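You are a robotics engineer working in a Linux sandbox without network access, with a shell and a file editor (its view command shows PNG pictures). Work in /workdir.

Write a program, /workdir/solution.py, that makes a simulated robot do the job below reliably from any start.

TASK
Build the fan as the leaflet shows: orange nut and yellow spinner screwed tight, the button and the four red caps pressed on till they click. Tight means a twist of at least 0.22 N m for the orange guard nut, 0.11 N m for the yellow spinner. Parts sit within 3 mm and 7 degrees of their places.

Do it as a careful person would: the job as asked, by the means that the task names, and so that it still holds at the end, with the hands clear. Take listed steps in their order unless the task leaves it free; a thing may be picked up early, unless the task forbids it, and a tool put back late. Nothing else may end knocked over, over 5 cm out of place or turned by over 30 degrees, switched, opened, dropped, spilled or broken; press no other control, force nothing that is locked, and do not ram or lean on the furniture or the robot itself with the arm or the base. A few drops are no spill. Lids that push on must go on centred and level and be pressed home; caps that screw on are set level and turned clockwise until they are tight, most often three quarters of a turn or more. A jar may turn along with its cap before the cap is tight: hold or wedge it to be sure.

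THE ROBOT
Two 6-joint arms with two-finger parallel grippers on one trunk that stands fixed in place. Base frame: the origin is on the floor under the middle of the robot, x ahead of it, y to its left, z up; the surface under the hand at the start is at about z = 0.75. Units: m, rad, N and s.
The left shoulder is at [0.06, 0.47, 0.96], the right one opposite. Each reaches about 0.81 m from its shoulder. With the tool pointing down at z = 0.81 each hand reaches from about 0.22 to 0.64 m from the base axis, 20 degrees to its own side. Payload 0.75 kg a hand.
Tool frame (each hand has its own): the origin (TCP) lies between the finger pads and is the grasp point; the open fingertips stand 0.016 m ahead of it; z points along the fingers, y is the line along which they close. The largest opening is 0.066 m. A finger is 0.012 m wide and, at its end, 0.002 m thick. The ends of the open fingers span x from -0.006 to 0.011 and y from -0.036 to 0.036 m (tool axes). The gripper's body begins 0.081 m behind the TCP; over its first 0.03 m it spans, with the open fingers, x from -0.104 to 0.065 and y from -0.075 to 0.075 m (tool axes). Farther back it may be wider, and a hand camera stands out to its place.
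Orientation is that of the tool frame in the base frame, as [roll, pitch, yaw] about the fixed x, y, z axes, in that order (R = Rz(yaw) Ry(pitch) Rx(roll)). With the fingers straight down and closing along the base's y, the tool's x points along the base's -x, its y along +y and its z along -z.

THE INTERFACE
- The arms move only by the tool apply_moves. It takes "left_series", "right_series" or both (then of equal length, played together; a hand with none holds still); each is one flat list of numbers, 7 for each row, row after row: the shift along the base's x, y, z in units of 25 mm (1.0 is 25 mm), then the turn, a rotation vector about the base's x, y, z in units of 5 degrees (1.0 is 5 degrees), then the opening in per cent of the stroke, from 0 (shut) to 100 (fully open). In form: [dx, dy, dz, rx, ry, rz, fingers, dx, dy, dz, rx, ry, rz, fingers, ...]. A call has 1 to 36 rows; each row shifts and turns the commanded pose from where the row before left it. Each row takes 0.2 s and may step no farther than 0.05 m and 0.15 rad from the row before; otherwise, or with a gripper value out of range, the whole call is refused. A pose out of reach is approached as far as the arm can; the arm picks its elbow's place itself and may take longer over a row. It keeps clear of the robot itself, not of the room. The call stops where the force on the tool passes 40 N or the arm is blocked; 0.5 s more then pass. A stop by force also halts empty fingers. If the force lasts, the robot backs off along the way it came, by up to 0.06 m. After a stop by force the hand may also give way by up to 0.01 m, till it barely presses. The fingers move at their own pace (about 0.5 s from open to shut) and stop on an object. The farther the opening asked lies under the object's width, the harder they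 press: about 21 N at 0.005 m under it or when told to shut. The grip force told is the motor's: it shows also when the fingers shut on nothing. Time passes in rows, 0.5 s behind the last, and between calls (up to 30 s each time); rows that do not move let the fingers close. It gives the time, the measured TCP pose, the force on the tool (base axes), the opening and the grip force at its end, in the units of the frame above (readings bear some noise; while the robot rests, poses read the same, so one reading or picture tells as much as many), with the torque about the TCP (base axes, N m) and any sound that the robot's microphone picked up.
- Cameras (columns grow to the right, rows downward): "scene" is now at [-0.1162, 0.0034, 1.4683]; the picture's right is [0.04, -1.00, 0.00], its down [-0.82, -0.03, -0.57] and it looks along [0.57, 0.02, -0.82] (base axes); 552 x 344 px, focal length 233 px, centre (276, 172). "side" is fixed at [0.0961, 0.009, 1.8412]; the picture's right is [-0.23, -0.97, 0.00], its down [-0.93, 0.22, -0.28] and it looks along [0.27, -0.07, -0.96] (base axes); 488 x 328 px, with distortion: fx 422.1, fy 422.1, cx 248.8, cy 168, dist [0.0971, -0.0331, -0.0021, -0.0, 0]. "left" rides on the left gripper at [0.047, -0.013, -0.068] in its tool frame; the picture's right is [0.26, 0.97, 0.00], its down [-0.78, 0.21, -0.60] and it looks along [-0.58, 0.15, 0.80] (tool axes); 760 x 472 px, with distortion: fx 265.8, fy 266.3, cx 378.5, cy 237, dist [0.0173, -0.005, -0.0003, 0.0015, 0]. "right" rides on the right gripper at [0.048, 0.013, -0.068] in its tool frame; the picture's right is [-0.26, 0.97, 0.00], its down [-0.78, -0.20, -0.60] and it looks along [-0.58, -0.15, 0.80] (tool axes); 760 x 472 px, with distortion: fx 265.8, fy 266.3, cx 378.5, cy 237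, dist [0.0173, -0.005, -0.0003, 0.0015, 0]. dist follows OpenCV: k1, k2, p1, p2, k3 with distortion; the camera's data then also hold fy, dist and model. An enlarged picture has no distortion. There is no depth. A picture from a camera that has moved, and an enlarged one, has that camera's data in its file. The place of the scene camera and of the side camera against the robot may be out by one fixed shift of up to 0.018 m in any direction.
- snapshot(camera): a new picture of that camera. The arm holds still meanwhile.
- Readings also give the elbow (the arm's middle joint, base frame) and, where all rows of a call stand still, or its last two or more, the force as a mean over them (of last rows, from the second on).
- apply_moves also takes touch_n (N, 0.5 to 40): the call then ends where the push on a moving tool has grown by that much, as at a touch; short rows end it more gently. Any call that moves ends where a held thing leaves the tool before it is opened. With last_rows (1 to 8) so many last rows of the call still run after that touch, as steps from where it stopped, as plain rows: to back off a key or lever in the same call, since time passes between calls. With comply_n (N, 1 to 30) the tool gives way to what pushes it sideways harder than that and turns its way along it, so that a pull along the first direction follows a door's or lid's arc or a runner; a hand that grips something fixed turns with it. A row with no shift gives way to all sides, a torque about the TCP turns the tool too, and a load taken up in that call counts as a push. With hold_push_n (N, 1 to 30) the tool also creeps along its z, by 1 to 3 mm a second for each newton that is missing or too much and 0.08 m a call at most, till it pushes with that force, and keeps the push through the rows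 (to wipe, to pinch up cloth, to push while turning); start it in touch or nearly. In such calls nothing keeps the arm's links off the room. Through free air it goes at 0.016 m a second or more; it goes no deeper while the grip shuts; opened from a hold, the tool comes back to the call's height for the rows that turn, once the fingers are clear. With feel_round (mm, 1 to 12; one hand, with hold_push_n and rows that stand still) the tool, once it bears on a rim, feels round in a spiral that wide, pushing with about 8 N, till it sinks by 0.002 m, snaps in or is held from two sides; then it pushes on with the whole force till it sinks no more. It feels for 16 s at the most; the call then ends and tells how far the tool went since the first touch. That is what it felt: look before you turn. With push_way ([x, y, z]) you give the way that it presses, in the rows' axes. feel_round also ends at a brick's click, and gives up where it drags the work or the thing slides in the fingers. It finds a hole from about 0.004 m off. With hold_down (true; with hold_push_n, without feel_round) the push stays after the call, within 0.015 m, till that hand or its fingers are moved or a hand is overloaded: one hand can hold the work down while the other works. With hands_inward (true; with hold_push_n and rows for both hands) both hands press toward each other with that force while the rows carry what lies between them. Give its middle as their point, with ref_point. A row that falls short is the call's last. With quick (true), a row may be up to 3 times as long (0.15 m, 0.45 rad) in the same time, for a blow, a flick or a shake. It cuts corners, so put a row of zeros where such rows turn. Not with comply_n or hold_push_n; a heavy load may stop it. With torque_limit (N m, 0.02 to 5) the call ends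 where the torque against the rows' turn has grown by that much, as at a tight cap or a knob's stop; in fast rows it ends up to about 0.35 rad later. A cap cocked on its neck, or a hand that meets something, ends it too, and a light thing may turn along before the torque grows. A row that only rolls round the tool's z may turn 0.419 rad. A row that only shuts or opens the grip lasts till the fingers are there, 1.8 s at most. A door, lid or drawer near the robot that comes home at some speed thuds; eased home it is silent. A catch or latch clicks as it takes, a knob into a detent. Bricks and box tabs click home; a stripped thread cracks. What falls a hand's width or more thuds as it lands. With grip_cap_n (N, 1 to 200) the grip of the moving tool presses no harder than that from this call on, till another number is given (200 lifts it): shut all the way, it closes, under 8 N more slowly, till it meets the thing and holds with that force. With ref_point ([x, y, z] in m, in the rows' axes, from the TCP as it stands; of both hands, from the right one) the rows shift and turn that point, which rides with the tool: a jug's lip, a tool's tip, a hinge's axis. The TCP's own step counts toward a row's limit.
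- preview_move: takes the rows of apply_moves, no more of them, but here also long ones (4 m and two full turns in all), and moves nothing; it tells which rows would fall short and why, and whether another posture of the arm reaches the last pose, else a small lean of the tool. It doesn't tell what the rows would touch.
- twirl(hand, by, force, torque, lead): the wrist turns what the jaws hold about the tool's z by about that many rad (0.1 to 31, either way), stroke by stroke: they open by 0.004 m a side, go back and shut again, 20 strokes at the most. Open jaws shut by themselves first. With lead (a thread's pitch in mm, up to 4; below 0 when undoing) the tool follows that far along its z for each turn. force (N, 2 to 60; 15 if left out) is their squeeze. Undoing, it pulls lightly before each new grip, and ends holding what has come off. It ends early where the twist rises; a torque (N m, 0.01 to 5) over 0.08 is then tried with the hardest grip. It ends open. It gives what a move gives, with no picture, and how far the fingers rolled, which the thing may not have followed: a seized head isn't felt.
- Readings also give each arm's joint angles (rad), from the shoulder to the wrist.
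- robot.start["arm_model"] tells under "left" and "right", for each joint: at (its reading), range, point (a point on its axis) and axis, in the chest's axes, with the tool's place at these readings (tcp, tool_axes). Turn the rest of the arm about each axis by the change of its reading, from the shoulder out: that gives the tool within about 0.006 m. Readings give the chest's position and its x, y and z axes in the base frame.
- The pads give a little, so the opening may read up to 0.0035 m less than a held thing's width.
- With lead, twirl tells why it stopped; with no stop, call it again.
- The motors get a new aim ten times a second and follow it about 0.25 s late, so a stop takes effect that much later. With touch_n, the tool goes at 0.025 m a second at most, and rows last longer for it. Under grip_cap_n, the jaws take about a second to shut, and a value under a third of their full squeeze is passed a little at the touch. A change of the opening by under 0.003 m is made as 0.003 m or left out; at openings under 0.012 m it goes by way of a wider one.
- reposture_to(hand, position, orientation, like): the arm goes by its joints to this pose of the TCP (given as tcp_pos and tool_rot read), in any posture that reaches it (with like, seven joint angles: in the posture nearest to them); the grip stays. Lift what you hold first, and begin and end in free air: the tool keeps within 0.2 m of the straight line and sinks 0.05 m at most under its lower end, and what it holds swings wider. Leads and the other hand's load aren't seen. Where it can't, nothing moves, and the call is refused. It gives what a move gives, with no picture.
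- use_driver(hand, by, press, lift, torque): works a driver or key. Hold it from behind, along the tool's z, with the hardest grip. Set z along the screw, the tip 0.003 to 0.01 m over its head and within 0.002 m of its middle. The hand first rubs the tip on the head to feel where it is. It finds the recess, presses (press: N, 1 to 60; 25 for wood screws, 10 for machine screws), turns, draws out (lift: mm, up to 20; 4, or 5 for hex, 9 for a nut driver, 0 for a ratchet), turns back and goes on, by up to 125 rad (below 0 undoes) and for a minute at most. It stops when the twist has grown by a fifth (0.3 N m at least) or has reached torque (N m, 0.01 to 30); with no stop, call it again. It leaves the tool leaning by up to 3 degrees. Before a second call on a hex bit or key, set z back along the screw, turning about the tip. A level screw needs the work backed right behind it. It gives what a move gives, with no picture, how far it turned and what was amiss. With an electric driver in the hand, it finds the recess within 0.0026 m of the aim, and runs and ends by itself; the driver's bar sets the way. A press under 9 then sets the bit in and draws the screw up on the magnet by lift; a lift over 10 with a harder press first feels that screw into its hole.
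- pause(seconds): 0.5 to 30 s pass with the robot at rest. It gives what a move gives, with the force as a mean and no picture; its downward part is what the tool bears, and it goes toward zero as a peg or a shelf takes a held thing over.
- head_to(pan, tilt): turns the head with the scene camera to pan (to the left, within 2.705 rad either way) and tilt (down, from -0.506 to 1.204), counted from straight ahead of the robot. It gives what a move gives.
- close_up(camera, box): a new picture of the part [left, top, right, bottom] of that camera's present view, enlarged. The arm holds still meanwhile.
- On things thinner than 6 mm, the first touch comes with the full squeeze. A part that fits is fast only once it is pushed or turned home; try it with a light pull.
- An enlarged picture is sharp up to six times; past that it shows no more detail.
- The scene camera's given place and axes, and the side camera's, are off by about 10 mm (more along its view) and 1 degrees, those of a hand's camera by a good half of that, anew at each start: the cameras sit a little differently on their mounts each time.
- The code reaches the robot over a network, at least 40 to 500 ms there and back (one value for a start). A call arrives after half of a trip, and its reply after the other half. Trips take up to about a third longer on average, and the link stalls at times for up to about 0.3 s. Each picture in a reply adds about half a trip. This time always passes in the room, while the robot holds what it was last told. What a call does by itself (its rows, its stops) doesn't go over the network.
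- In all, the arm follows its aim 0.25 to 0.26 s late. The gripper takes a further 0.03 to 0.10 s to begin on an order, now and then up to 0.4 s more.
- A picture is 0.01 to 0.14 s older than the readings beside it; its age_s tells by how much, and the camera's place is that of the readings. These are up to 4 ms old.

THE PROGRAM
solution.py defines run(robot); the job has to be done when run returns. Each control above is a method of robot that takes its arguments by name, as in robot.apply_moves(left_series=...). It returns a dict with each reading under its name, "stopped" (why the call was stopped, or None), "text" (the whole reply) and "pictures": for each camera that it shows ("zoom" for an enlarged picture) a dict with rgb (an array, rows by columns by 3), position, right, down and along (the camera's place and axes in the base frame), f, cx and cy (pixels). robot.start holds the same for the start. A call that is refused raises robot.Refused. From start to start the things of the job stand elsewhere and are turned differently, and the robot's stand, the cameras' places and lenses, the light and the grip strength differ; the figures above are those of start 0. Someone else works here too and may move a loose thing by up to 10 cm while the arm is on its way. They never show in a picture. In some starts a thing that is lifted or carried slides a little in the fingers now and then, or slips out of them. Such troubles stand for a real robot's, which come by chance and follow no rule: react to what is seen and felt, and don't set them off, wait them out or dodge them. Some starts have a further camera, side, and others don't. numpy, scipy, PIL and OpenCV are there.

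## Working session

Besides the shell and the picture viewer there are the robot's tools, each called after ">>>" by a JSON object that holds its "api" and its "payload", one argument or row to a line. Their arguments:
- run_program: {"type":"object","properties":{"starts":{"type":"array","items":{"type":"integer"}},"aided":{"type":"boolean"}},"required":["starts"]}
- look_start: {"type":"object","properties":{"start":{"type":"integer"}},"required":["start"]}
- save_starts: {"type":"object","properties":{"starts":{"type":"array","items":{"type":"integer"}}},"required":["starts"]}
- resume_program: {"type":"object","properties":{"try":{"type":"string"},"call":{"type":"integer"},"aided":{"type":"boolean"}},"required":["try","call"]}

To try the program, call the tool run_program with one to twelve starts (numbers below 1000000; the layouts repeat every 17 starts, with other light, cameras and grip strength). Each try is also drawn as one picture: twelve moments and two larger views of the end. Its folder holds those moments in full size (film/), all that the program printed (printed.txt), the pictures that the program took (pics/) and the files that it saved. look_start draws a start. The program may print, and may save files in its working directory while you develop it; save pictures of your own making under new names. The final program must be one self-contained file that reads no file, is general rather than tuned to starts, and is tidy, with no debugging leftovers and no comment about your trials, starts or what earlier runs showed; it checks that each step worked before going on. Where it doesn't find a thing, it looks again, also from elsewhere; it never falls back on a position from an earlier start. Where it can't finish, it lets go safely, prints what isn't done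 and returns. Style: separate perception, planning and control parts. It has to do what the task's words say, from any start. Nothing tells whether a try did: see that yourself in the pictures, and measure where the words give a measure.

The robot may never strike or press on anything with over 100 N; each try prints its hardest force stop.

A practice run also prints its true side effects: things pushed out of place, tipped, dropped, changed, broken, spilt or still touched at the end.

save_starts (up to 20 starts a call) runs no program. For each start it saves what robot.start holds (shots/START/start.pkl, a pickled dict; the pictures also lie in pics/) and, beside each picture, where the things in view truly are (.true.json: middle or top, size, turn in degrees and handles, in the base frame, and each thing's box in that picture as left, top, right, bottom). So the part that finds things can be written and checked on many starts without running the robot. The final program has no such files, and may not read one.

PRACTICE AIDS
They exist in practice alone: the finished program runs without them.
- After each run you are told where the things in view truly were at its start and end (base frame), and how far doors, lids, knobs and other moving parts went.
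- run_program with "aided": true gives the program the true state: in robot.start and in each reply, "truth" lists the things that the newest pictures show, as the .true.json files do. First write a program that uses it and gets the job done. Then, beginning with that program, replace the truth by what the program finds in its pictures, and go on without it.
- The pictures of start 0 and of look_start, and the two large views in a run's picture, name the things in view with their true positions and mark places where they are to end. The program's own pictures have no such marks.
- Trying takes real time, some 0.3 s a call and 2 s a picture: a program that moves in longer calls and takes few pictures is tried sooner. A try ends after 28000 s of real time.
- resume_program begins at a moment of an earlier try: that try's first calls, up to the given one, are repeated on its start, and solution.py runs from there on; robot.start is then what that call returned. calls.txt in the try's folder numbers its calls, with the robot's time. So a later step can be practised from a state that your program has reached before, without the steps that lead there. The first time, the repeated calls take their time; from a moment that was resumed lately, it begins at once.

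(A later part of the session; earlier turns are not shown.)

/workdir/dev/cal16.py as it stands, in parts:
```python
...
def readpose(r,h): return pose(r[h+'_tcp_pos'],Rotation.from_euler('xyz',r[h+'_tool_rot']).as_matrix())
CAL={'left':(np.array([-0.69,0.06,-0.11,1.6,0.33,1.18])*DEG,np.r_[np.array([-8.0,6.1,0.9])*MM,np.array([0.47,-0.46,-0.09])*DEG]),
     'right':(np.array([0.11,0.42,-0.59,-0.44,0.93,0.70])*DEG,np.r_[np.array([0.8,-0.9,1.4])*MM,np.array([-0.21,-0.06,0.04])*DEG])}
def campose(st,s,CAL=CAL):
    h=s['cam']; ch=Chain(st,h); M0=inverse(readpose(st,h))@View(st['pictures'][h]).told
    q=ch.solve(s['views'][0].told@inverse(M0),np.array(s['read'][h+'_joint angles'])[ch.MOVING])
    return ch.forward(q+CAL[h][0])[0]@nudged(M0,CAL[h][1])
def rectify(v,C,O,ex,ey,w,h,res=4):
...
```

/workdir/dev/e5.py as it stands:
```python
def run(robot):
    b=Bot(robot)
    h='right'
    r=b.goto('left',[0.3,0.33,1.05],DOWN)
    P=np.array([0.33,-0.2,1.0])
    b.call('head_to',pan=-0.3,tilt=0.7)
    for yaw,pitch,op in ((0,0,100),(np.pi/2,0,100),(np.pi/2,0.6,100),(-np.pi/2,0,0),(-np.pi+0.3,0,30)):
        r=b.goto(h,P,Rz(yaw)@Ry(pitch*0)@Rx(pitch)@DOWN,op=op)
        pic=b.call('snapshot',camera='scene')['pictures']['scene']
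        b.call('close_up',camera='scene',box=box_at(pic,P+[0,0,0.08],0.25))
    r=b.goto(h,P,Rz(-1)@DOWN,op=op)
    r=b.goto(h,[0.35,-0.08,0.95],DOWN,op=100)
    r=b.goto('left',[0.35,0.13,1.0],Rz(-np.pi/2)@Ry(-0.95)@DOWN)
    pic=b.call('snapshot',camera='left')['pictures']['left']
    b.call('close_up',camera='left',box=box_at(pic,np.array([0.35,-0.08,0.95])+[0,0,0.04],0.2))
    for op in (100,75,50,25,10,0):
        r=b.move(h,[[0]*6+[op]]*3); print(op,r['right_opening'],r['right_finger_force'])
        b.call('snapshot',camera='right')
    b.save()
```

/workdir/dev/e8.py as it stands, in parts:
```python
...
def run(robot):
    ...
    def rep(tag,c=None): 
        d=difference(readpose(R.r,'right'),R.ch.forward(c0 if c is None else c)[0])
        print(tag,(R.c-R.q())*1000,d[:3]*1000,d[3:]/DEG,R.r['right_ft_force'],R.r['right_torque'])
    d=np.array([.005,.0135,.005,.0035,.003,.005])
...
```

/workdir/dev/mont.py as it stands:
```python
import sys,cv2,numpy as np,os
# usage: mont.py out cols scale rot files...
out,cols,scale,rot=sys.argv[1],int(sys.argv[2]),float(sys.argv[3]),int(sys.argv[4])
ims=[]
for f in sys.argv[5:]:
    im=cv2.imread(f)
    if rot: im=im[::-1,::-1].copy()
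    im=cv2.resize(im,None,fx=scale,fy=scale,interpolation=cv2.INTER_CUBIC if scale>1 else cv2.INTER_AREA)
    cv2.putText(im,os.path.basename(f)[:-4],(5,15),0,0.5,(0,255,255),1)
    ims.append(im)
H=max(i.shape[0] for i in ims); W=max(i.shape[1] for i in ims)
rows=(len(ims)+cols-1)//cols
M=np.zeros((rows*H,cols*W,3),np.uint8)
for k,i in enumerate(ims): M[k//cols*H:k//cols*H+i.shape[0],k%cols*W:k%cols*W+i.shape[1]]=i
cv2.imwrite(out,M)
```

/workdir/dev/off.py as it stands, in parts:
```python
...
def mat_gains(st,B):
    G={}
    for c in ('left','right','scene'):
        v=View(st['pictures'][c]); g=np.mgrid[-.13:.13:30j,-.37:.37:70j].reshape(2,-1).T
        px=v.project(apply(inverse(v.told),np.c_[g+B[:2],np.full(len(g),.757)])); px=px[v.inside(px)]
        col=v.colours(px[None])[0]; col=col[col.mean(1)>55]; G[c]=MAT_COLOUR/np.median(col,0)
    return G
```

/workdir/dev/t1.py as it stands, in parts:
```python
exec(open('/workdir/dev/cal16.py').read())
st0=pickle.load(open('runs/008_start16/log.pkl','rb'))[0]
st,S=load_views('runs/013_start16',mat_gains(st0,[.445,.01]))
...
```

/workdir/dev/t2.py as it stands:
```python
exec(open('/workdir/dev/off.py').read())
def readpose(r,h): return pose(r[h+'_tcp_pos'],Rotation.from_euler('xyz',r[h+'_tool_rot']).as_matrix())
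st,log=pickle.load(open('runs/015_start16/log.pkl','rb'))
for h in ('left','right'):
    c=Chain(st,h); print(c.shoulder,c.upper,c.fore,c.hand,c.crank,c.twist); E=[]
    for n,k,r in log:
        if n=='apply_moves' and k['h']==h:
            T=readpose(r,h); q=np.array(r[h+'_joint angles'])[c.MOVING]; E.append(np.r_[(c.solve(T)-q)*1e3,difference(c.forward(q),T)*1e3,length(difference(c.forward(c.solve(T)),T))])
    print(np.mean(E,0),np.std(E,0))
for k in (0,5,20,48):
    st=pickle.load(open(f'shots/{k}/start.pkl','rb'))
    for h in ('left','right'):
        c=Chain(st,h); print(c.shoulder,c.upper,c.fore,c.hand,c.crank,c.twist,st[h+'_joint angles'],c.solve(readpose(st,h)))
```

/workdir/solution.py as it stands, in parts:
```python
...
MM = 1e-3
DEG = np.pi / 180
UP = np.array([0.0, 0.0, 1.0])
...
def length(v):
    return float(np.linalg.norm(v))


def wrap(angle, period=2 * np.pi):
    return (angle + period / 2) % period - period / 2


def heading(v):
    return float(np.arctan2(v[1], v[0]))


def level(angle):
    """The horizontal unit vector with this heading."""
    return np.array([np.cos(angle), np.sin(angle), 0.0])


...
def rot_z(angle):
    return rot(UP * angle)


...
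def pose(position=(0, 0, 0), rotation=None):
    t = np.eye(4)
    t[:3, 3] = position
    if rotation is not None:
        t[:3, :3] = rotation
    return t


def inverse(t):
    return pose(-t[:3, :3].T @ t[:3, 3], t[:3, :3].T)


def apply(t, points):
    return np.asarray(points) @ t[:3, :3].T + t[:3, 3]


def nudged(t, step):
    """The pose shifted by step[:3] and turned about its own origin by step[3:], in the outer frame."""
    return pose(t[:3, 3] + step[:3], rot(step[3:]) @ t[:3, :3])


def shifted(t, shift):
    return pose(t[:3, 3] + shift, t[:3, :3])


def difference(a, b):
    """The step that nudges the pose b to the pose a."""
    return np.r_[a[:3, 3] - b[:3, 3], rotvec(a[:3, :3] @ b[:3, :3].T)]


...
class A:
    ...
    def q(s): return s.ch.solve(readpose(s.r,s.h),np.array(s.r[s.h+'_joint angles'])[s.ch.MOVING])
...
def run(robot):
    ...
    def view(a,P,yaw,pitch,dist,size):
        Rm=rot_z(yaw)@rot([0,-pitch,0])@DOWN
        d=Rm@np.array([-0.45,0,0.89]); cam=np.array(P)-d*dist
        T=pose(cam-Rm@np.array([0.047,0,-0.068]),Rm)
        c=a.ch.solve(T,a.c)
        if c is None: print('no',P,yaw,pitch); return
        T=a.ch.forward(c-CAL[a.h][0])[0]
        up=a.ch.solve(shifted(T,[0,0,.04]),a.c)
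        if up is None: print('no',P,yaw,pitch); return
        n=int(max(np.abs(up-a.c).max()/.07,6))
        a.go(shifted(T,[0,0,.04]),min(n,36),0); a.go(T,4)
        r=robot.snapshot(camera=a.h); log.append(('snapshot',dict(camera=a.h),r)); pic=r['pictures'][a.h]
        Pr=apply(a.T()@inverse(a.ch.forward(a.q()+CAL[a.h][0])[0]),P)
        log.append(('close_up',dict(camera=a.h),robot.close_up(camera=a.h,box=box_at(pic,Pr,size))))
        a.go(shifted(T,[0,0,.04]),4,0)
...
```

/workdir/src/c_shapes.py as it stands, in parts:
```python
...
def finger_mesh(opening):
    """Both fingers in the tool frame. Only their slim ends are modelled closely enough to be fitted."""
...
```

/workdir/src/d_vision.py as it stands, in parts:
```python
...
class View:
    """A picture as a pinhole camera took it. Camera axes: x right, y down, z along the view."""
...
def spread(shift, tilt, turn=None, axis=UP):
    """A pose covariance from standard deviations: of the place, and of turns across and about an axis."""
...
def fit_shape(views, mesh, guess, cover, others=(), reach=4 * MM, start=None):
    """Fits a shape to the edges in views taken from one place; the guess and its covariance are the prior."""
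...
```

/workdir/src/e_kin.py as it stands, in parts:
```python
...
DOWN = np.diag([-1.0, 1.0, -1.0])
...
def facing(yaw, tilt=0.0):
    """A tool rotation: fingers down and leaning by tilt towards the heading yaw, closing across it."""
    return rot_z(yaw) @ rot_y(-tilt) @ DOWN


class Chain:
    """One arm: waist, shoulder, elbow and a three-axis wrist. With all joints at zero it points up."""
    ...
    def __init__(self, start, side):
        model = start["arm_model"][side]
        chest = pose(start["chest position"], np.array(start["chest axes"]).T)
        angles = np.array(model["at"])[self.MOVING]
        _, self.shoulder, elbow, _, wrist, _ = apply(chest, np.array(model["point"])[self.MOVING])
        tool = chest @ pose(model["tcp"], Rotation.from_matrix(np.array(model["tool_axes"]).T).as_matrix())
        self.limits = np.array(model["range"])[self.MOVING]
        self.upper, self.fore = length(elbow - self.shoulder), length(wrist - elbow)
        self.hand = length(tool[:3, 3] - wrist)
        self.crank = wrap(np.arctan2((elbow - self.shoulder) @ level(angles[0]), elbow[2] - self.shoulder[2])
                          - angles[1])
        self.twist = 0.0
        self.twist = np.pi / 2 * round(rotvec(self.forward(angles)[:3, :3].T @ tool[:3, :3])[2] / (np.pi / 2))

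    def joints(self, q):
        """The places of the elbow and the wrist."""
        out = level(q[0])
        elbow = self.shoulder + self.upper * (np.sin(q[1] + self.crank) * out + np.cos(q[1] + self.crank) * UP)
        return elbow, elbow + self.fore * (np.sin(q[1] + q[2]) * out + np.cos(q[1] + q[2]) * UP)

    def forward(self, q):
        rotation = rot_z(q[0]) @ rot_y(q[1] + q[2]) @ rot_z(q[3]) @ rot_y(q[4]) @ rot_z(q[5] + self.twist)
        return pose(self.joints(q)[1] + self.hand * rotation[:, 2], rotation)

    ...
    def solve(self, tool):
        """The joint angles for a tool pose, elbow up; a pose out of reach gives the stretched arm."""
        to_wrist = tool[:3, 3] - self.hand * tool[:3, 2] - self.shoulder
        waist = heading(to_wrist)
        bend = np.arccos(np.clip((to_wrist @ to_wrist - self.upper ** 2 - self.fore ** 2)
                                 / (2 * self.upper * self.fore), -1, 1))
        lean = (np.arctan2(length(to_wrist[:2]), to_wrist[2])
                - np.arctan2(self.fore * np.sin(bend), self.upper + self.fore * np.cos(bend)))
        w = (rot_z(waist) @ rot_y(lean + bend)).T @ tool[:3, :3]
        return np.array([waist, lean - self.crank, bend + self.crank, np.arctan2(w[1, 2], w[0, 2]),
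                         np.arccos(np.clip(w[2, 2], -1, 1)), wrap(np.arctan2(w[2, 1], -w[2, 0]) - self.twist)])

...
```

```bash
cd /workdir && python - <<'E'
s=open('src/e_kin.py').read()
old=s[s.index('        angles = np.array(model["at"])'):s.index('    def joints')]
new='''        _, self.shoulder, elbow, _, wrist, _ = apply(chest, np.array(model["point"])[self.MOVING])
        self.limits = np.array(model["range"])[self.MOVING]
        self.upper, self.fore = length(elbow - self.shoulder), length(wrist - elbow)
        self.hand = length(apply(chest, model["tcp"]) - wrist)
        out = level(heading(wrist - self.shoulder))
        self.crank = np.arctan2((elbow - self.shoulder) @ out, elbow[2] - self.shoulder[2]) - model["at"][1]

'''
s=s.replace(old,new).replace("rot_z(q[5] + self.twist)","rot_z(q[5])").replace("wrap(np.arctan2(w[2, 1], -w[2, 0]) - self.twist)","np.arctan2(w[2, 1], -w[2, 0])")
open('src/e_kin.py','w').write(s)
s=open('dev/t2.py').read().replace(",c.twist","").replace("[c.MOVING];","[c.MOVING]*([-1,1,1,-1,1,-1] if h=='left' else 1);")
open('dev/t2.py','w').write(s)
s=open('dev/cal16.py').read().replace("[-0.69,0.06,-0.11,1.6,0.33,1.18]","[0.69,0.06,-0.11,-1.6,0.33,-1.18]")
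s=s.replace("q=ch.solve(s['views'][0].told@inverse(M0),np.array(s['read'][h+'_joint angles'])[ch.MOVING])","q=ch.solve(s['views'][0].told@inverse(M0))").replace("ch.forward(q+CAL[h][0])[0]@","ch.forward(q+CAL[h][0])@")
open('dev/cal16.py','w').write(s)
E
python dev/t2.py | head -6
cat > src/h_arm.py <<'E'
# ======================================================================================
# Control: the arms
# ======================================================================================

FULL_OPENING = 66 * MM
SLACK = np.array([5, 11, 5, 3.5, 3, 5]) * 1e-3      # how far friction lets each joint trail its aim
ROW_UNITS = np.repeat([25 * MM, 5 * DEG], 3)
MOST_ROWS = 36


class Setback(Exception):
    """A step did not go as planned; the caller may look again and retry."""


class Arm:
    """Moves one hand. Poses given to it and by it are true ones: the readings with their errors taken out."""

    def __init__(self, link, side):
        self.link, self.side = link, side
        self.chain = Chain(link.readings, side)
        self.offsets = np.zeros(6)          # true less read joint angles
        self.lead = np.zeros(6)             # by how much each joint's aim is thought to be ahead of it
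        self.fingers = link.readings[side + "_opening"]

    def reading(self, name):
        return self.link.readings[f"{self.side}_{name}"]

    @property
    def read_tool(self):
        return pose(self.reading("tcp_pos"), Rotation.from_euler("xyz", self.reading("tool_rot")).as_matrix())

    @property
    def angles(self):
        return self.chain.solve(self.read_tool) + self.offsets

    @property
    def tool(self):
        return self.chain.forward(self.angles)

    @property
    def opening(self):
        return self.reading("opening")

    def send(self, steps, **options):
        """Plays steps of the aimed pose, one to a row, and gives the reply."""
        percent = float(np.clip(100 * self.fingers / FULL_OPENING, 0, 100))
        series = [float(x) for step in steps for x in (*(step / ROW_UNITS), percent)]
        return self.link.call("apply_moves", **{self.side + "_series": series}, **options)

    def follow(self, path, **options):
        """Runs through joint angles, one set to a row, leading each joint by its friction."""
        for first in range(0, len(path), MOST_ROWS):
            previous, lead = self.angles, self.lead
            aims = [previous + lead]
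            for angles in path[first:first + MOST_ROWS]:
                lead = np.clip(lead + angles - previous, -SLACK, SLACK)
                aims.append(angles + lead)
                previous = angles
            poses = [self.chain.forward(aim - self.offsets) for aim in aims]
            reply = self.send([difference(b, a) for a, b in zip(poses, poses[1:])], **options)
            self.lead = lead
            if reply["stopped"] or "out of reach" in reply["text"]:
                self.lead = np.zeros(6)
                if "touch_n" in options or "torque_limit" in options:
                    return reply
                raise Setback(f"the {self.side} arm stopped: {reply['stopped'] or 'out of reach'}")
        return reply

    def rows_for(self, start, end, speed):
        """How many rows a move between joint angles needs at a speed, 1 being the briskest."""
        step = difference(self.chain.forward(end), self.chain.forward(start))
        turn = np.abs(end - start)
        return int(np.ceil(max(length(step[:3]) / 0.03, turn[:3].max() / 0.06, turn[3:].max() / 0.1,
                               length(step[3:]) / 0.11, 1e-3) / speed))

    def line(self, start, target, speed):
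        """Joint angles along a straight line from joint angles to a pose."""
        tool = self.chain.forward(start)
        step, count = difference(target, tool), self.rows_for(start, self.chain.solve(target), speed)
        return [self.chain.solve(nudged(tool, step * k / count)) for k in range(1, count + 1)]

    def arc(self, start, target, speed):
        """Joint angles that change evenly from joint angles to those of a pose."""
        end = self.chain.solve(target)
        count = self.rows_for(start, end, speed) + 1
        while True:
            shares = np.interp(np.arange(count + 1), [0, 1, max(count - 1, 1), count], [0, 0.5, count - 1.5, count - 1])
            path = start + np.outer(shares / shares[-1], end - start)
            poses = [self.chain.forward(q) for q in path]
            if all(length(difference(a, b)[3:]) < 0.125 for a, b in zip(poses, poses[1:])):
                return list(path[1:])
            count += 2

    def move(self, target, speed=0.5, **options):
        return self.follow(self.line(self.angles, target, speed), **options)

    def nudge(self, step, **options):
        """Shifts the aimed pose by a small step, whatever the hand has reached."""
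        before = self.angles
        asked = self.chain.solve(nudged(self.tool, step)) - before
        count = int(np.ceil(max(length(step[:3]) / 0.01, length(step[3:]) / 0.05, 1e-3)))
        reply = self.send([step / count] * count, **options)
        self.lead = np.clip(self.lead + asked - (self.angles - before), -SLACK, SLACK)
        return reply

    def settle(self, target, sideways=0.6 * MM, upright=2 * MM, turn=0.5 * DEG, point=np.zeros(3), tries=10):
        """Creeps to a pose until a point that rides with the tool is where it should be."""
        for _ in range(tries):
            tool = self.tool
            miss, twist = apply(target, point) - apply(tool, point), difference(target, tool)[3:]
            if length(miss[:2]) < sideways and abs(miss[2]) < upright and length(twist) < turn:
                return True
            twist = 0.7 * twist * (length(twist) > 0.7 * turn)
            self.nudge(np.r_[miss * [0.9, 0.9, 0.7] - np.cross(twist, tool[:3, :3] @ point), twist])
        return False

    def set_fingers(self, opening, **options):
        self.fingers = opening
        return self.send([np.zeros(6)] * 2, **options)


class Link:
    """Passes calls to the robot and keeps its newest readings."""

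    def __init__(self, robot):
        self.robot, self.readings = robot, robot.start

    def call(self, name, **arguments):
        reply = getattr(self.robot, name)(**arguments)
        if "left_tcp_pos" in reply:
            self.readings = reply
        return reply


E
cat > dev/h0.py <<'E'
import pickle,re
np.set_printoptions(precision=1, suppress=True, linewidth=200)
CAL={'left':(np.array([0.69,0.06,-0.11,-1.6,0.33,-1.18])*DEG,np.r_[np.array([-7.7,6.4,0.85])*MM,np.array([0.35,-0.44,0.2])*DEG]),
     'right':(np.array([0.11,0.42,-0.59,-0.44,0.93,0.70])*DEG,np.r_[np.array([0.5,-1.2,1.4])*MM,np.array([-0.06,-0.07,0.05])*DEG])}
GAINS=@GAINS@
class DLink(Link):
    def __init__(s,robot): super().__init__(robot); s.log=[]
    def call(s,name,**k):
        r=super().call(name,**k); s.log.append((name,k,r)); return r
    def save(s): pickle.dump((s.robot.start,s.log),open('log.pkl','wb'))
def extra(r):
    return ' / '.join(l for l in r['text'].split('\n') if not re.match(r'(time_s|left_|right_|chest|head|(left|right) joints)',l))
def rep(tag,a,r=None):
    T=a.tool; print(tag,len(a.link.log),T[:3,3]*1000,'o%.0f g%.0f'%(a.opening*1000,a.reading('finger_force')),a.reading('ft_force'),a.reading('torque'),extra(r) if r else '')
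def setup(robot):
    link=DLink(robot); arms=[]
    for h in ('left','right'):
        a=Arm(link,h); a.offsets=CAL[h][0]; a.M0=inverse(a.read_tool)@View(robot.start['pictures'][h]).told if h in robot.start.get('pictures',{}) else NOM[h]; a.mount=nudged(a.M0,CAL[h][1]); arms.append(a)
    return link,*arms
NOM={k:np.array(v) for k,v in @NOM@.items()}
def box_for(P,size):
    u=378.5+265.8*P[0]/P[2]; w=237+265.8*P[1]/P[2]; h=min(max(265.8*size/P[2]/2,40),235); W=h*760/472
    u=np.clip(u,W,760-W); w=np.clip(w,h,472-h)
    return [int(u-W),int(w-h),int(u+W),int(w+h)]
def shoot(a,P=None,size=None):
    if P is None: return View(a.link.call('snapshot',camera=a.side)['pictures'][a.side],np.array(GAINS[a.side]))
    return View(a.link.call('close_up',camera=a.side,box=box_for(apply(inverse(a.tool@a.mount),P),size))['pictures']['zoom'],np.array(GAINS[a.side]))
def locate(a,views,kind,W,shift=3*MM,tilt=.02,turn=.05,others=(),reach=4*MM,tag=''):
    C=a.tool@a.mount; g=inverse(C)@W
    oth=[(finger_mesh(a.opening),inverse(a.mount))]+[(k.mesh,inverse(C)@w) for k,w in others]
    f=fit_shape(views,kind.mesh,g,spread(shift,tilt,turn if kind.period else 1e-4,g[:3,2]),oth,reach); W2=C@f.place; H=inverse(a.tool)@W2
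    print('  ',tag,kind.name,'%.2f/%d'%(f.share,f.count),W2[:3,3]*1000,'ax',W2[:2,2]/DEG,'yaw %.1f'%(heading(W2[:3,0])/DEG),'hand',H[:3,3]*1000,H[:2,2]/DEG)
    return W2
def tips(P,R): return pose(np.array(P)-R@np.array([3.6,0,16])*MM,R)
def go(a,T,speed=1): a.follow(a.arc(a.angles,T,speed))
def up(T,h): return shifted(T,UP*h)
def descend(a,T,h,step=4*MM,point=np.zeros(3)):
    for k in np.arange(h-step,-1e-6,-step) if h>0 else []:
        G=up(T,k); a.nudge(np.r_[apply(G,point)-apply(a.tool,point),0,0,0])
def pick(a,kind,W,R,z,width,size=.06):
    G=tips(W[:3,3]+UP*z,R); a.fingers=min(.066,width+.03)
    go(a,up(G,.07)); a.move(up(G,.04)); W=locate(a,[shoot(a,W[:3,3]+UP*kind.height/2,size)],kind,W)
    G=tips(W[:3,3]+UP*z,R); a.move(up(G,.008)); a.settle(G,upright=1*MM); rep('at',a); a.set_fingers(0); rep('shut',a); H=inverse(a.tool)@W
    a.move(up(G,.05)); W=locate(a,[shoot(a,(a.tool@H)[:3,3]+UP*kind.height/2,size)],kind,a.tool@H,tilt=.1); return inverse(a.tool)@W
def put(a,kind,H,W,width):
    G=W@inverse(H); go(a,up(G,.06)); a.move(up(G,.008)); a.settle(G,upright=1*MM,sideways=2*MM,turn=.02); rep('put',a); a.set_fingers(min(.066,width+.02)); a.move(up(G,.06))
E
cat > dev/mk0.py <<'E'
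exec(open('/workdir/dev/cal16.py').read())
st0=pickle.load(open('runs/008_start16/log.pkl','rb'))[0]
G={k:v.round(3).tolist() for k,v in mat_gains(st0,[.445,.01]).items()}
N={h:(inverse(readpose(st0,h))@View(st0['pictures'][h]).told).tolist() for h in ('left','right')}
s=open('dev/h0.py').read().replace('@GAINS@',repr(G)).replace('@NOM@',repr(N))
open('dev/h0x.py','w').write(s); print(G)
E
python dev/mk0.py
cat > dev/p1.py <<'E'
def run(robot):
    link,L,R=setup(robot)
    try:
        go(L,pose([0.3,0.33,1.05],DOWN)); go(R,pose([0.33,-0.1,0.98],facing(1.0)))
        H=pick(R,CAP,pose([.313,.028,.757]),facing(1.0),5*MM,.016)
        put(R,CAP,H,pose([.33,-.33,.757],(R.tool@H)[:3,:3]*0+rot_z(0)),.016)
        H=pick(R,BUTTON,pose([.328,-.014,.757]),facing(1.2),5*MM,.022)
        F=pose([.486,.0105,.757],rot_z(np.pi)); S=pose(apply(F,PEG))
        G=S@inverse(H); go(R,up(G,.05)); R.move(up(G,.02)); R.settle(up(G,.016),turn=.015)
        v=[shoot(R),shoot(R,S[:3,3]+UP*.018,.06)]
        B=locate(R,v[1:],BUTTON,R.tool@H,shift=1*MM,tilt=.05); H=inverse(R.tool)@B
        F=locate(R,v,FOOT,F,others=[(BUTTON,B)],tilt=.005); S=pose(apply(F,PEG)); G=S@inverse(H); pt=H[:3,3]
        R.settle(up(G,.014),point=pt,turn=.015); rep('hover',R); print('miss',(apply(R.tool,pt)-S[:3,3])*1000)
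        for k in (12,10,8,6,4):
            R.nudge(np.r_[S[:3,3]+UP*k*MM-apply(R.tool,pt),0,0,0]); print('miss',(apply(R.tool,pt)-S[:3,3])*1000,R.reading('ft_force'))
        for f in (5,10,15,22):
            r=R.send([np.zeros(6)]*8,hold_push_n=f); rep('push%d'%f,R,r); print('miss',(apply(R.tool,pt)-S[:3,3])*1000)
        v=[shoot(R,S[:3,3]+UP*.01,.06)]; locate(R,v,BUTTON,R.tool@H,tilt=.05)
        R.lead*=0; R.set_fingers(.05); R.move(up(G,.05)); v=[shoot(R),shoot(R,S[:3,3]+UP*.01,.06)]; B=locate(R,v[1:],BUTTON,S); F=locate(R,v,FOOT,F,others=[(BUTTON,B)],tilt=.005); print((inverse(F)@B)[:3,3]*1000)
    finally: link.save()
E
cat src/* dev/h0x.py dev/p1.py > solution.py
```

```text
[0.06 0.47 0.96] 0.30590830325442286 0.2999532296875631 0.19975968061648475 0.19602717546145887
[ 0.395  0.485 -0.456 -0.392 -0.32  -0.621 -0.246  0.069  0.02   0.524  0.249 -1.267  0.   ] [0.668 0.718 0.792 1.848 1.209 1.794 0.223 0.255 0.303 1.049 1.315 0.936 0.   ]
[ 0.06 -0.47  0.96] 0.30586890982903125 0.3000014333299093 0.19973817862391777 0.19593970407384748
[-0.429  0.03   0.212  0.478 -0.406 -0.01  -0.151  0.081  0.011 -0.459  0.262  0.785  0.   ] [0.714 0.885 1.02  2.404 1.285 2.581 0.277 0.279 0.328 1.145 1.095 1.134 0.   ]
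[0.06 0.47 0.96] 0.305796680819135 0.3000517788649153 0.19976108229582656 0.19597558627195988 [1.009, 0.84, 0.0, 0.476, 0.0, 1.85, 1.002] [-1.009  0.839  0.477  0.001  1.849 -1.002]
[ 0.06 -0.47  0.96] 0.3058190968530251 0.2999708985885131 0.19973817862391754 0.1958639736253649 [0.681, 0.012, 0.0, 1.517, 0.0, 1.634, 0.675] [ 0.68   0.011  1.518 -0.001  1.632  0.676]
{'left': [1.152, 1.239, 1.432], 'right': [1.031, 1.08, 1.241], 'scene': [1.165, 1.212, 1.393]}
```

>>> {"api": "run_program", "payload": {
  "starts": [16],
  "aided": true
}}

```text
start 16: the program crashed; ended at 70 s after 43 calls; force stops 0; side effects: fan button is still touched; picture: runs/016_start16/film.png
truly, at the start (base frame, m): fan foot with motor middle [0.456, 0.011, 0.835], turned -90.0 degrees; rear guard middle [0.5, 0.31, 0.785], turned -90.0 degrees; blue propeller middle [0.37, 0.165, 0.771], turned -90.0 degrees; front guard middle [0.539, -0.327, 0.785], turned -7.0 degrees; black push button middle [0.328, -0.014, 0.766], turned 74.0 degrees; orange guard nut middle [0.607, -0.137, 0.763], turned 80.0 degrees; yellow spinner middle [0.35, -0.153, 0.768], turned 159.0 degrees; red guard cap middle [0.313, 0.028, 0.766], turned 91.0 degrees; red guard cap middle [0.387, -0.426, 0.759], turned 113.0 degrees; red guard cap middle [0.376, -0.272, 0.766], turned -94.0 degrees; red guard cap middle [0.306, -0.22, 0.766], turned -36.0 degrees; fan parts board middle [0.445, 0.01, 0.754], turned -90.0 degrees; desk fan leaflet middle [0.753, -0.025, 0.883], turned -90.0 degrees
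truly, at the end (base frame, m): fan foot with motor middle [0.457, 0.013, 0.835], turned -91.0 degrees; rear guard middle [0.5, 0.31, 0.785], turned -90.0 degrees; blue propeller middle [0.37, 0.165, 0.771], turned -90.0 degrees; front guard middle [0.539, -0.327, 0.785], turned -7.0 degrees; black push button middle [0.352, -0.062, 0.825], turned 76.0 degrees; orange guard nut middle [0.607, -0.137, 0.763], turned 80.0 degrees; yellow spinner middle [0.35, -0.153, 0.768], turned 159.0 degrees; red guard cap middle [0.329, -0.33, 0.766], turned 90.0 degrees; red guard cap middle [0.387, -0.426, 0.759], turned 113.0 degrees; red guard cap middle [0.376, -0.272, 0.766], turned -94.0 degrees; red guard cap middle [0.306, -0.22, 0.766], turned -36.0 degrees; fan parts board middle [0.445, 0.01, 0.754], turned -90.0 degrees; desk fan leaflet middle [0.753, -0.025, 0.883], turned -90.0 degrees
truly, parts that move: clothes peg jaw turns from 0 (shut) to 18 (open) degrees: -0 at the start, -0 to -0 on the way, -0 at the end; tumble dryer water tank slides from 0 (shut) to 200 (open) mm: 0 at the start, 0 to 0 on the way, 0 at the end
    cap 1.00/238 [312.9  26.3 755. ] ax [-0.6 -0.1] yaw -0.0 hand [ 4.7 -0.6 63. ] [0.5 0.5]
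at 16 [314.   28.4 772.3] o46 g0 [3.0, 5.7, -2.0] [-0.06, -0.06, -0.06] 
shut 17 [314.   28.3 772.6] o15 g33 [1.1, 1.9, 0.6] [0.05, -0.12, -0.02] 
    cap 0.99/148 [312.6  26.1 803.4] ax [0.1 0.3] yaw 0.1 hand [ 2.1 -0.  17.3] [0.7 0. ]
put 23 [ 329.6 -329.   774.3] o15 g33 [-2.2, -2.6, 4.7] [-0.03, 0.08, 0.04] 
    button 0.93/271 [328.  -15.2 754.1] ax [0.4 2.1] yaw -0.0 hand [ 7.2  0.5 66.6] [-2.5  0. ]
at 39 [333.9 -18.1 774.1] o52 g0 [-5.2, -5.9, -1.2] [0.08, -0.01, 0.04] 
shut 40 [335.9 -18.5 774.6] o21 g33 [-1.9, -2.7, 0.4] [-0.12, -0.02, 0.05] 
    button 0.75/121 [329.9 -13.6 812.7] ax [ -1.7 -35.3] yaw -0.7 hand [-0.2  4.5  8.1] [ 34.  -11.6]
Traceback (most recent call last):
  File "solution.py", line 736, in run
    G=S@inverse(H); go(R,up(G,.05)); R.move(up(G,.02)); R.settle(up(G,.016),turn=.015)
                    ~~^^^^^^^^^^^^^
  File "solution.py", line 716, in go
    def go(a,T,speed=1): a.follow(a.arc(a.angles,T,speed))
                         ~~~~~~~~^^^^^^^^^^^^^^^^^^^^^^^^^
  File "solution.py", line 613, in follow
    raise Setback(f"the {self.side} arm stopped: {reply['stopped'] or 'out of reach'}")
<run_path>.Setback: the right arm stopped: out of reach
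```

```bash
cd /workdir && python dev/mont.py tmp/m2.png 3 0.8 0 runs/016_start16/pics/*zoom.png runs/016_start16/film/$(ls runs/016_start16/film | tail -3 | head -1); ls runs/016_start16/film; cut -c1-150 runs/016_start16/calls.txt | sed -n 24,44p
```

```text
00_0s.png
01_8s.png
02_14s.png
03_19s.png
04_25s.png
05_34s.png
06_41s.png
07_48s.png
08_53s.png
09_58s.png
10_65s.png
11_70s.png
24 40.7 s apply_moves
25 42.7 s apply_moves
26 47.6 s apply_moves
27 48.9 s apply_moves
28 49.2 s close_up
29 50.9 s apply_moves
30 52.0 s apply_moves
31 53.1 s apply_moves
32 54.1 s apply_moves
33 55.2 s apply_moves
34 56.3 s apply_moves
35 57.3 s apply_moves
36 58.4 s apply_moves
37 59.6 s apply_moves
38 60.6 s apply_moves
39 61.7 s apply_moves
40 63.2 s apply_moves
41 64.9 s apply_moves
42 65.3 s close_up
43 69.8 s apply_moves
```

View /workdir/tmp/m2.png

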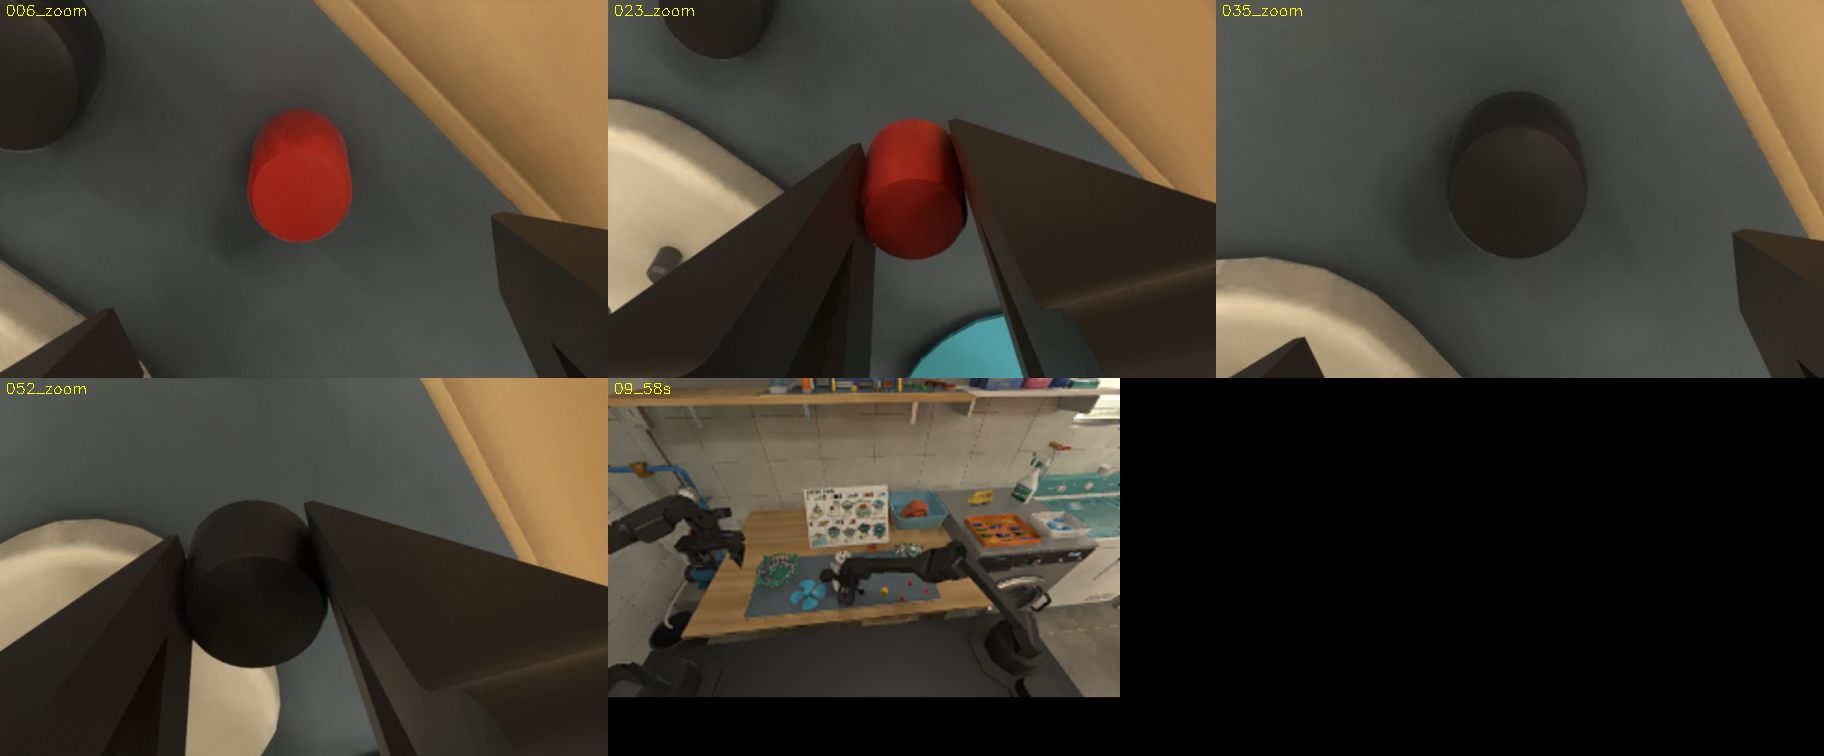

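```bash
cd /workdir && python - <<'E'
s=open('dev/h0.py').read()
s+='''
def held(a,views,kind,H,slack=1.0,others=()):
    g=inverse(a.mount)@H; Rm=a.mount[:3,:3].T; C=a.tool@a.mount
    sd=np.r_[np.array([2,.4,2])*MM*slack,np.array([1,4,2 if kind.period else .01])*DEG*slack]
    if kind in (REAR,): sd=np.r_[np.array([5,2,8])*MM,np.array([6,6,3])*DEG]
    B=np.kron(np.eye(2),Rm); cov=B@np.diag(sd**2)@B.T
    f=fit_shape(views,kind.mesh,g,cov,[(finger_mesh(a.opening),inverse(a.mount))]+[(k.mesh,inverse(C)@w) for k,w in others],(3 if kind is not REAR else 10)*MM*slack); H=a.mount@f.place
    print('   held',kind.name,'%.2f/%d'%(f.share,f.count),H[:3,3]*1000,H[:2,2]/DEG); return H
def seat(S,H,yaw,period=0):
    G=S@inverse(H); d=wrap(yaw-heading(np.cross(G[:3,1],UP)))
    if period: d=round(d/period)*period
    return S@pose(rotation=rot_z(d))@inverse(H)
def pick(a,kind,W,R,z,width,size=.06,gap=.016):
    G=tips(W[:3,3]+UP*z,R); a.fingers=min(.066,width+gap)
    go(a,up(G,.07)); a.move(up(G,.04)); W=locate(a,[shoot(a,W[:3,3]+UP*kind.height/2,size)],kind,W,tilt=.003)
    G=tips(W[:3,3]+UP*z,R); a.move(up(G,.02)); a.settle(up(G,.016),turn=.015,upright=3*MM); descend(a,G,.016); rep('at',a); a.set_fingers(0); rep('shut',a); H=inverse(a.tool)@W; H[1,3]=0
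    a.move(up(G,.05)); return held(a,[shoot(a,(a.tool@H)[:3,3]+UP*kind.height/2,size)],kind,H)
def put(a,kind,H,W,width,yaw):
    G=seat(W,H,yaw); go(a,up(G,.06)); a.move(up(G,.008)); descend(a,G,.008); rep('put',a); a.set_fingers(min(.066,width+.02)); a.move(up(G,.06))
def miss(a,pt,S): return (apply(a.tool,pt)-S[:3,3])*1000
'''
open('dev/h0.py','w').write(s)
E
python dev/mk0.py
cat > dev/p1.py <<'E'
def run(robot):
    link,L,R=setup(robot)
    try:
        go(L,pose([0.3,0.33,1.05],DOWN)); go(R,pose([0.33,-0.1,0.98],facing(1.0)))
        H=pick(R,CAP,pose([.313,.028,.757]),facing(1.0),5*MM,.016)
        put(R,CAP,H,pose([.33,-.33,.757]),.016,.5)
        H=pick(R,BUTTON,pose([.328,-.014,.757]),facing(0.3),5*MM,.022)
        F=pose([.486,.0105,.757],rot_z(np.pi)); S=pose(apply(F,PEG))
        G=seat(S,H,1.4); go(R,up(G,.05)); R.move(up(G,.02)); R.settle(up(G,.016),turn=.015)
        v=[shoot(R),shoot(R,S[:3,3]+UP*.018,.06)]
        H=held(R,v[1:],BUTTON,H,.5); B=R.tool@H
        F=locate(R,v,FOOT,F,others=[(BUTTON,B)],tilt=.005); S=pose(apply(F,PEG)); G=seat(S,H,1.4); pt=H[:3,3]
        R.settle(up(G,.016),point=pt,turn=.015); rep('hover',R); print('miss',miss(R,pt,S))
        for k in (14,12,10,8,6,4):
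            R.nudge(np.r_[S[:3,3]+UP*k*MM-apply(R.tool,pt),0,0,0]); print('miss',miss(R,pt,S),R.reading('ft_force'))
        for f in (5,10,15,22):
            r=R.send([np.zeros(6)]*8,hold_push_n=f); rep('push%d'%f,R,r); print('miss',miss(R,pt,S))
        held(R,[shoot(R,S[:3,3]+UP*.01,.06)],BUTTON,H)
        R.lead*=0; R.set_fingers(.05); R.move(up(G,.05)); v=[shoot(R),shoot(R,S[:3,3]+UP*.01,.06)]; B=locate(R,v[1:],BUTTON,S,tilt=.003); F=locate(R,v,FOOT,F,others=[(BUTTON,B)],tilt=.005); print((inverse(F)@B)[:3,3]*1000)
    finally: link.save()
E
cat src/* dev/h0x.py dev/p1.py > solution.py
```

```text
{'left': [1.152, 1.239, 1.432], 'right': [1.031, 1.08, 1.241], 'scene': [1.165, 1.212, 1.393]}
```

>>> {"api": "run_program", "payload": {
  "starts": [16],
  "aided": true
}}

```text
start 16: the program ran to its end; ended at 108 s after 74 calls; force stops 0; side effects: none; picture: runs/017_start16/film.png
truly, at the start (base frame, m): fan foot with motor middle [0.456, 0.011, 0.835], turned -90.0 degrees; rear guard middle [0.5, 0.31, 0.785], turned -90.0 degrees; blue propeller middle [0.37, 0.165, 0.771], turned -90.0 degrees; front guard middle [0.539, -0.327, 0.785], turned -7.0 degrees; black push button middle [0.328, -0.014, 0.766], turned 74.0 degrees; orange guard nut middle [0.607, -0.137, 0.763], turned 80.0 degrees; yellow spinner middle [0.35, -0.153, 0.768], turned 159.0 degrees; red guard cap middle [0.313, 0.028, 0.766], turned 91.0 degrees; red guard cap middle [0.387, -0.426, 0.759], turned 113.0 degrees; red guard cap middle [0.376, -0.272, 0.766], turned -94.0 degrees; red guard cap middle [0.306, -0.22, 0.766], turned -36.0 degrees; fan parts board middle [0.445, 0.01, 0.754], turned -90.0 degrees; desk fan leaflet middle [0.753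, -0.025, 0.883], turned -90.0 degrees
truly, at the end (base frame, m): fan foot with motor middle [0.456, 0.012, 0.835], turned -90.0 degrees; rear guard middle [0.5, 0.31, 0.785], turned -90.0 degrees; blue propeller middle [0.37, 0.165, 0.771], turned -90.0 degrees; front guard middle [0.539, -0.327, 0.785], turned -7.0 degrees; black push button middle [0.385, 0.01, 0.788], turned 138.0 degrees; orange guard nut middle [0.607, -0.137, 0.763], turned 80.0 degrees; yellow spinner middle [0.35, -0.153, 0.768], turned 159.0 degrees; red guard cap middle [0.328, -0.331, 0.766], turned 62.0 degrees; red guard cap middle [0.387, -0.426, 0.759], turned 113.0 degrees; red guard cap middle [0.376, -0.272, 0.766], turned -94.0 degrees; red guard cap middle [0.306, -0.22, 0.766], turned -36.0 degrees; fan parts board middle [0.445, 0.01, 0.754], turned -90.0 degrees; desk fan leaflet middle [0.753, -0.025, 0.883], turned -90.0 degrees
truly, parts that move: clothes peg jaw turns from 0 (shut) to 18 (open) degrees: -0 at the start, -0 to -0 on the way, -0 at the end; tumble dryer water tank slides from 0 (shut) to 200 (open) mm: 0 at the start, 0 to 0 on the way, 0 at the end
    cap 1.00/223 [313.1  26.7 755.5] ax [-0.3  0.1] yaw 0.0 hand [ 5.6 -1.6 63.1] [-0.4  0.4]
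at 20 [313.9  29.3 775.1] o32 g0 [-7.3, -13.7, 2.8] [-0.1, 0.09, -0.09] 
shut 21 [314.9  30.1 775.2] o15 g33 [-7.4, -13.6, 2.7] [0.05, -0.07, -0.08] 
   held cap 1.00/144 [ 3.7 -0.1 19.5] [0.9 0.7]
put 27 [ 331.  -330.2  776.7] o15 g33 [-9.3, -5.0, 8.9] [0.01, -0.07, -0.04] 
    button 0.97/273 [327.7 -15.2 754.8] ax [0.  0.1] yaw -0.0 hand [ 6.7 -3.6 66.1] [-0.5  0.5]
at 43 [332.  -14.4 775.6] o39 g0 [3.1, 2.9, 2.4] [-0.09, 0.1, -0.06] 
shut 44 [331.7 -14.5 774.5] o21 g33 [2.3, 5.3, 3.8] [-0.11, 0.07, 0.03] 
   held button 1.00/208 [ 4.3 -0.2 19.7] [-0.4  0.9]
   held button 0.87/195 [ 4.3 -0.2 19.6] [0.2 1.4]
    foot 0.89/303 [485.1   8.7 755.9] ax [-0.3 -0.1] yaw -180.0 hand [-11.2 -98.4  57. ] [-0.4  1. ]
hover 59 [386.4  13.1 810.8] o21 g33 [-12.6, -16.3, 0.7] [0.08, -0.05, -0.13] 
miss [ 0.3  0.1 15.9]
miss [ 0.6 -0.3 14.3] [-11.6, -15.7, 1.1]
miss [ 2.2  1.6 13.6] [2.9, 5.0, 1.5]
miss [0.8 0.2 8.4] [10.3, 14.4, 4.3]
miss [-0.1 -0.5  6.5] [5.4, 9.4, 1.6]
miss [-0.1 -0.4  6.3] [4.9, 8.0, 1.3]
miss [-0.  -0.1  6. ] [3.8, 5.9, 2.0]
push5 66 [386.2  13.4 797.7] o21 g33 [-4.0, -6.5, 9.5] [-0.14, 0.05, -0.01] 
miss [0.1 0.7 2.7]
push10 67 [386.1  12.9 796.8] o21 g33 [2.3, 5.3, 14.5] [-0.27, 0.09, -0.08] heard: snap
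miss [0.  0.1 1.8]
push15 68 [386.2  13.1 796.8] o21 g33 [-0.4, 0.1, 17.0] [-0.38, 0.18, -0.07] 
miss [0.1 0.4 1.8]
push22 69 [386.3  13.6 796.1] o21 g33 [-3.7, -4.3, 23.8] [-0.6, 0.29, 0.01] 
miss [0.2 0.9 1.1]
   held button 0.87/176 [ 4.7 -0.2 19.3] [-0.2  1.8]
    button 0.87/266 [384.6   9.1 775.7] ax [-0.1  0.2] yaw 0.0 hand [-1.2 -2.8 34.1] [1.7 2.3]
    foot 0.78/275 [484.8   9.3 754.8] ax [-0.6 -0.1] yaw -179.9 hand [ -18.9 -102.3   50.8] [2.  2.7]
[100.   -0.1  22. ]
```

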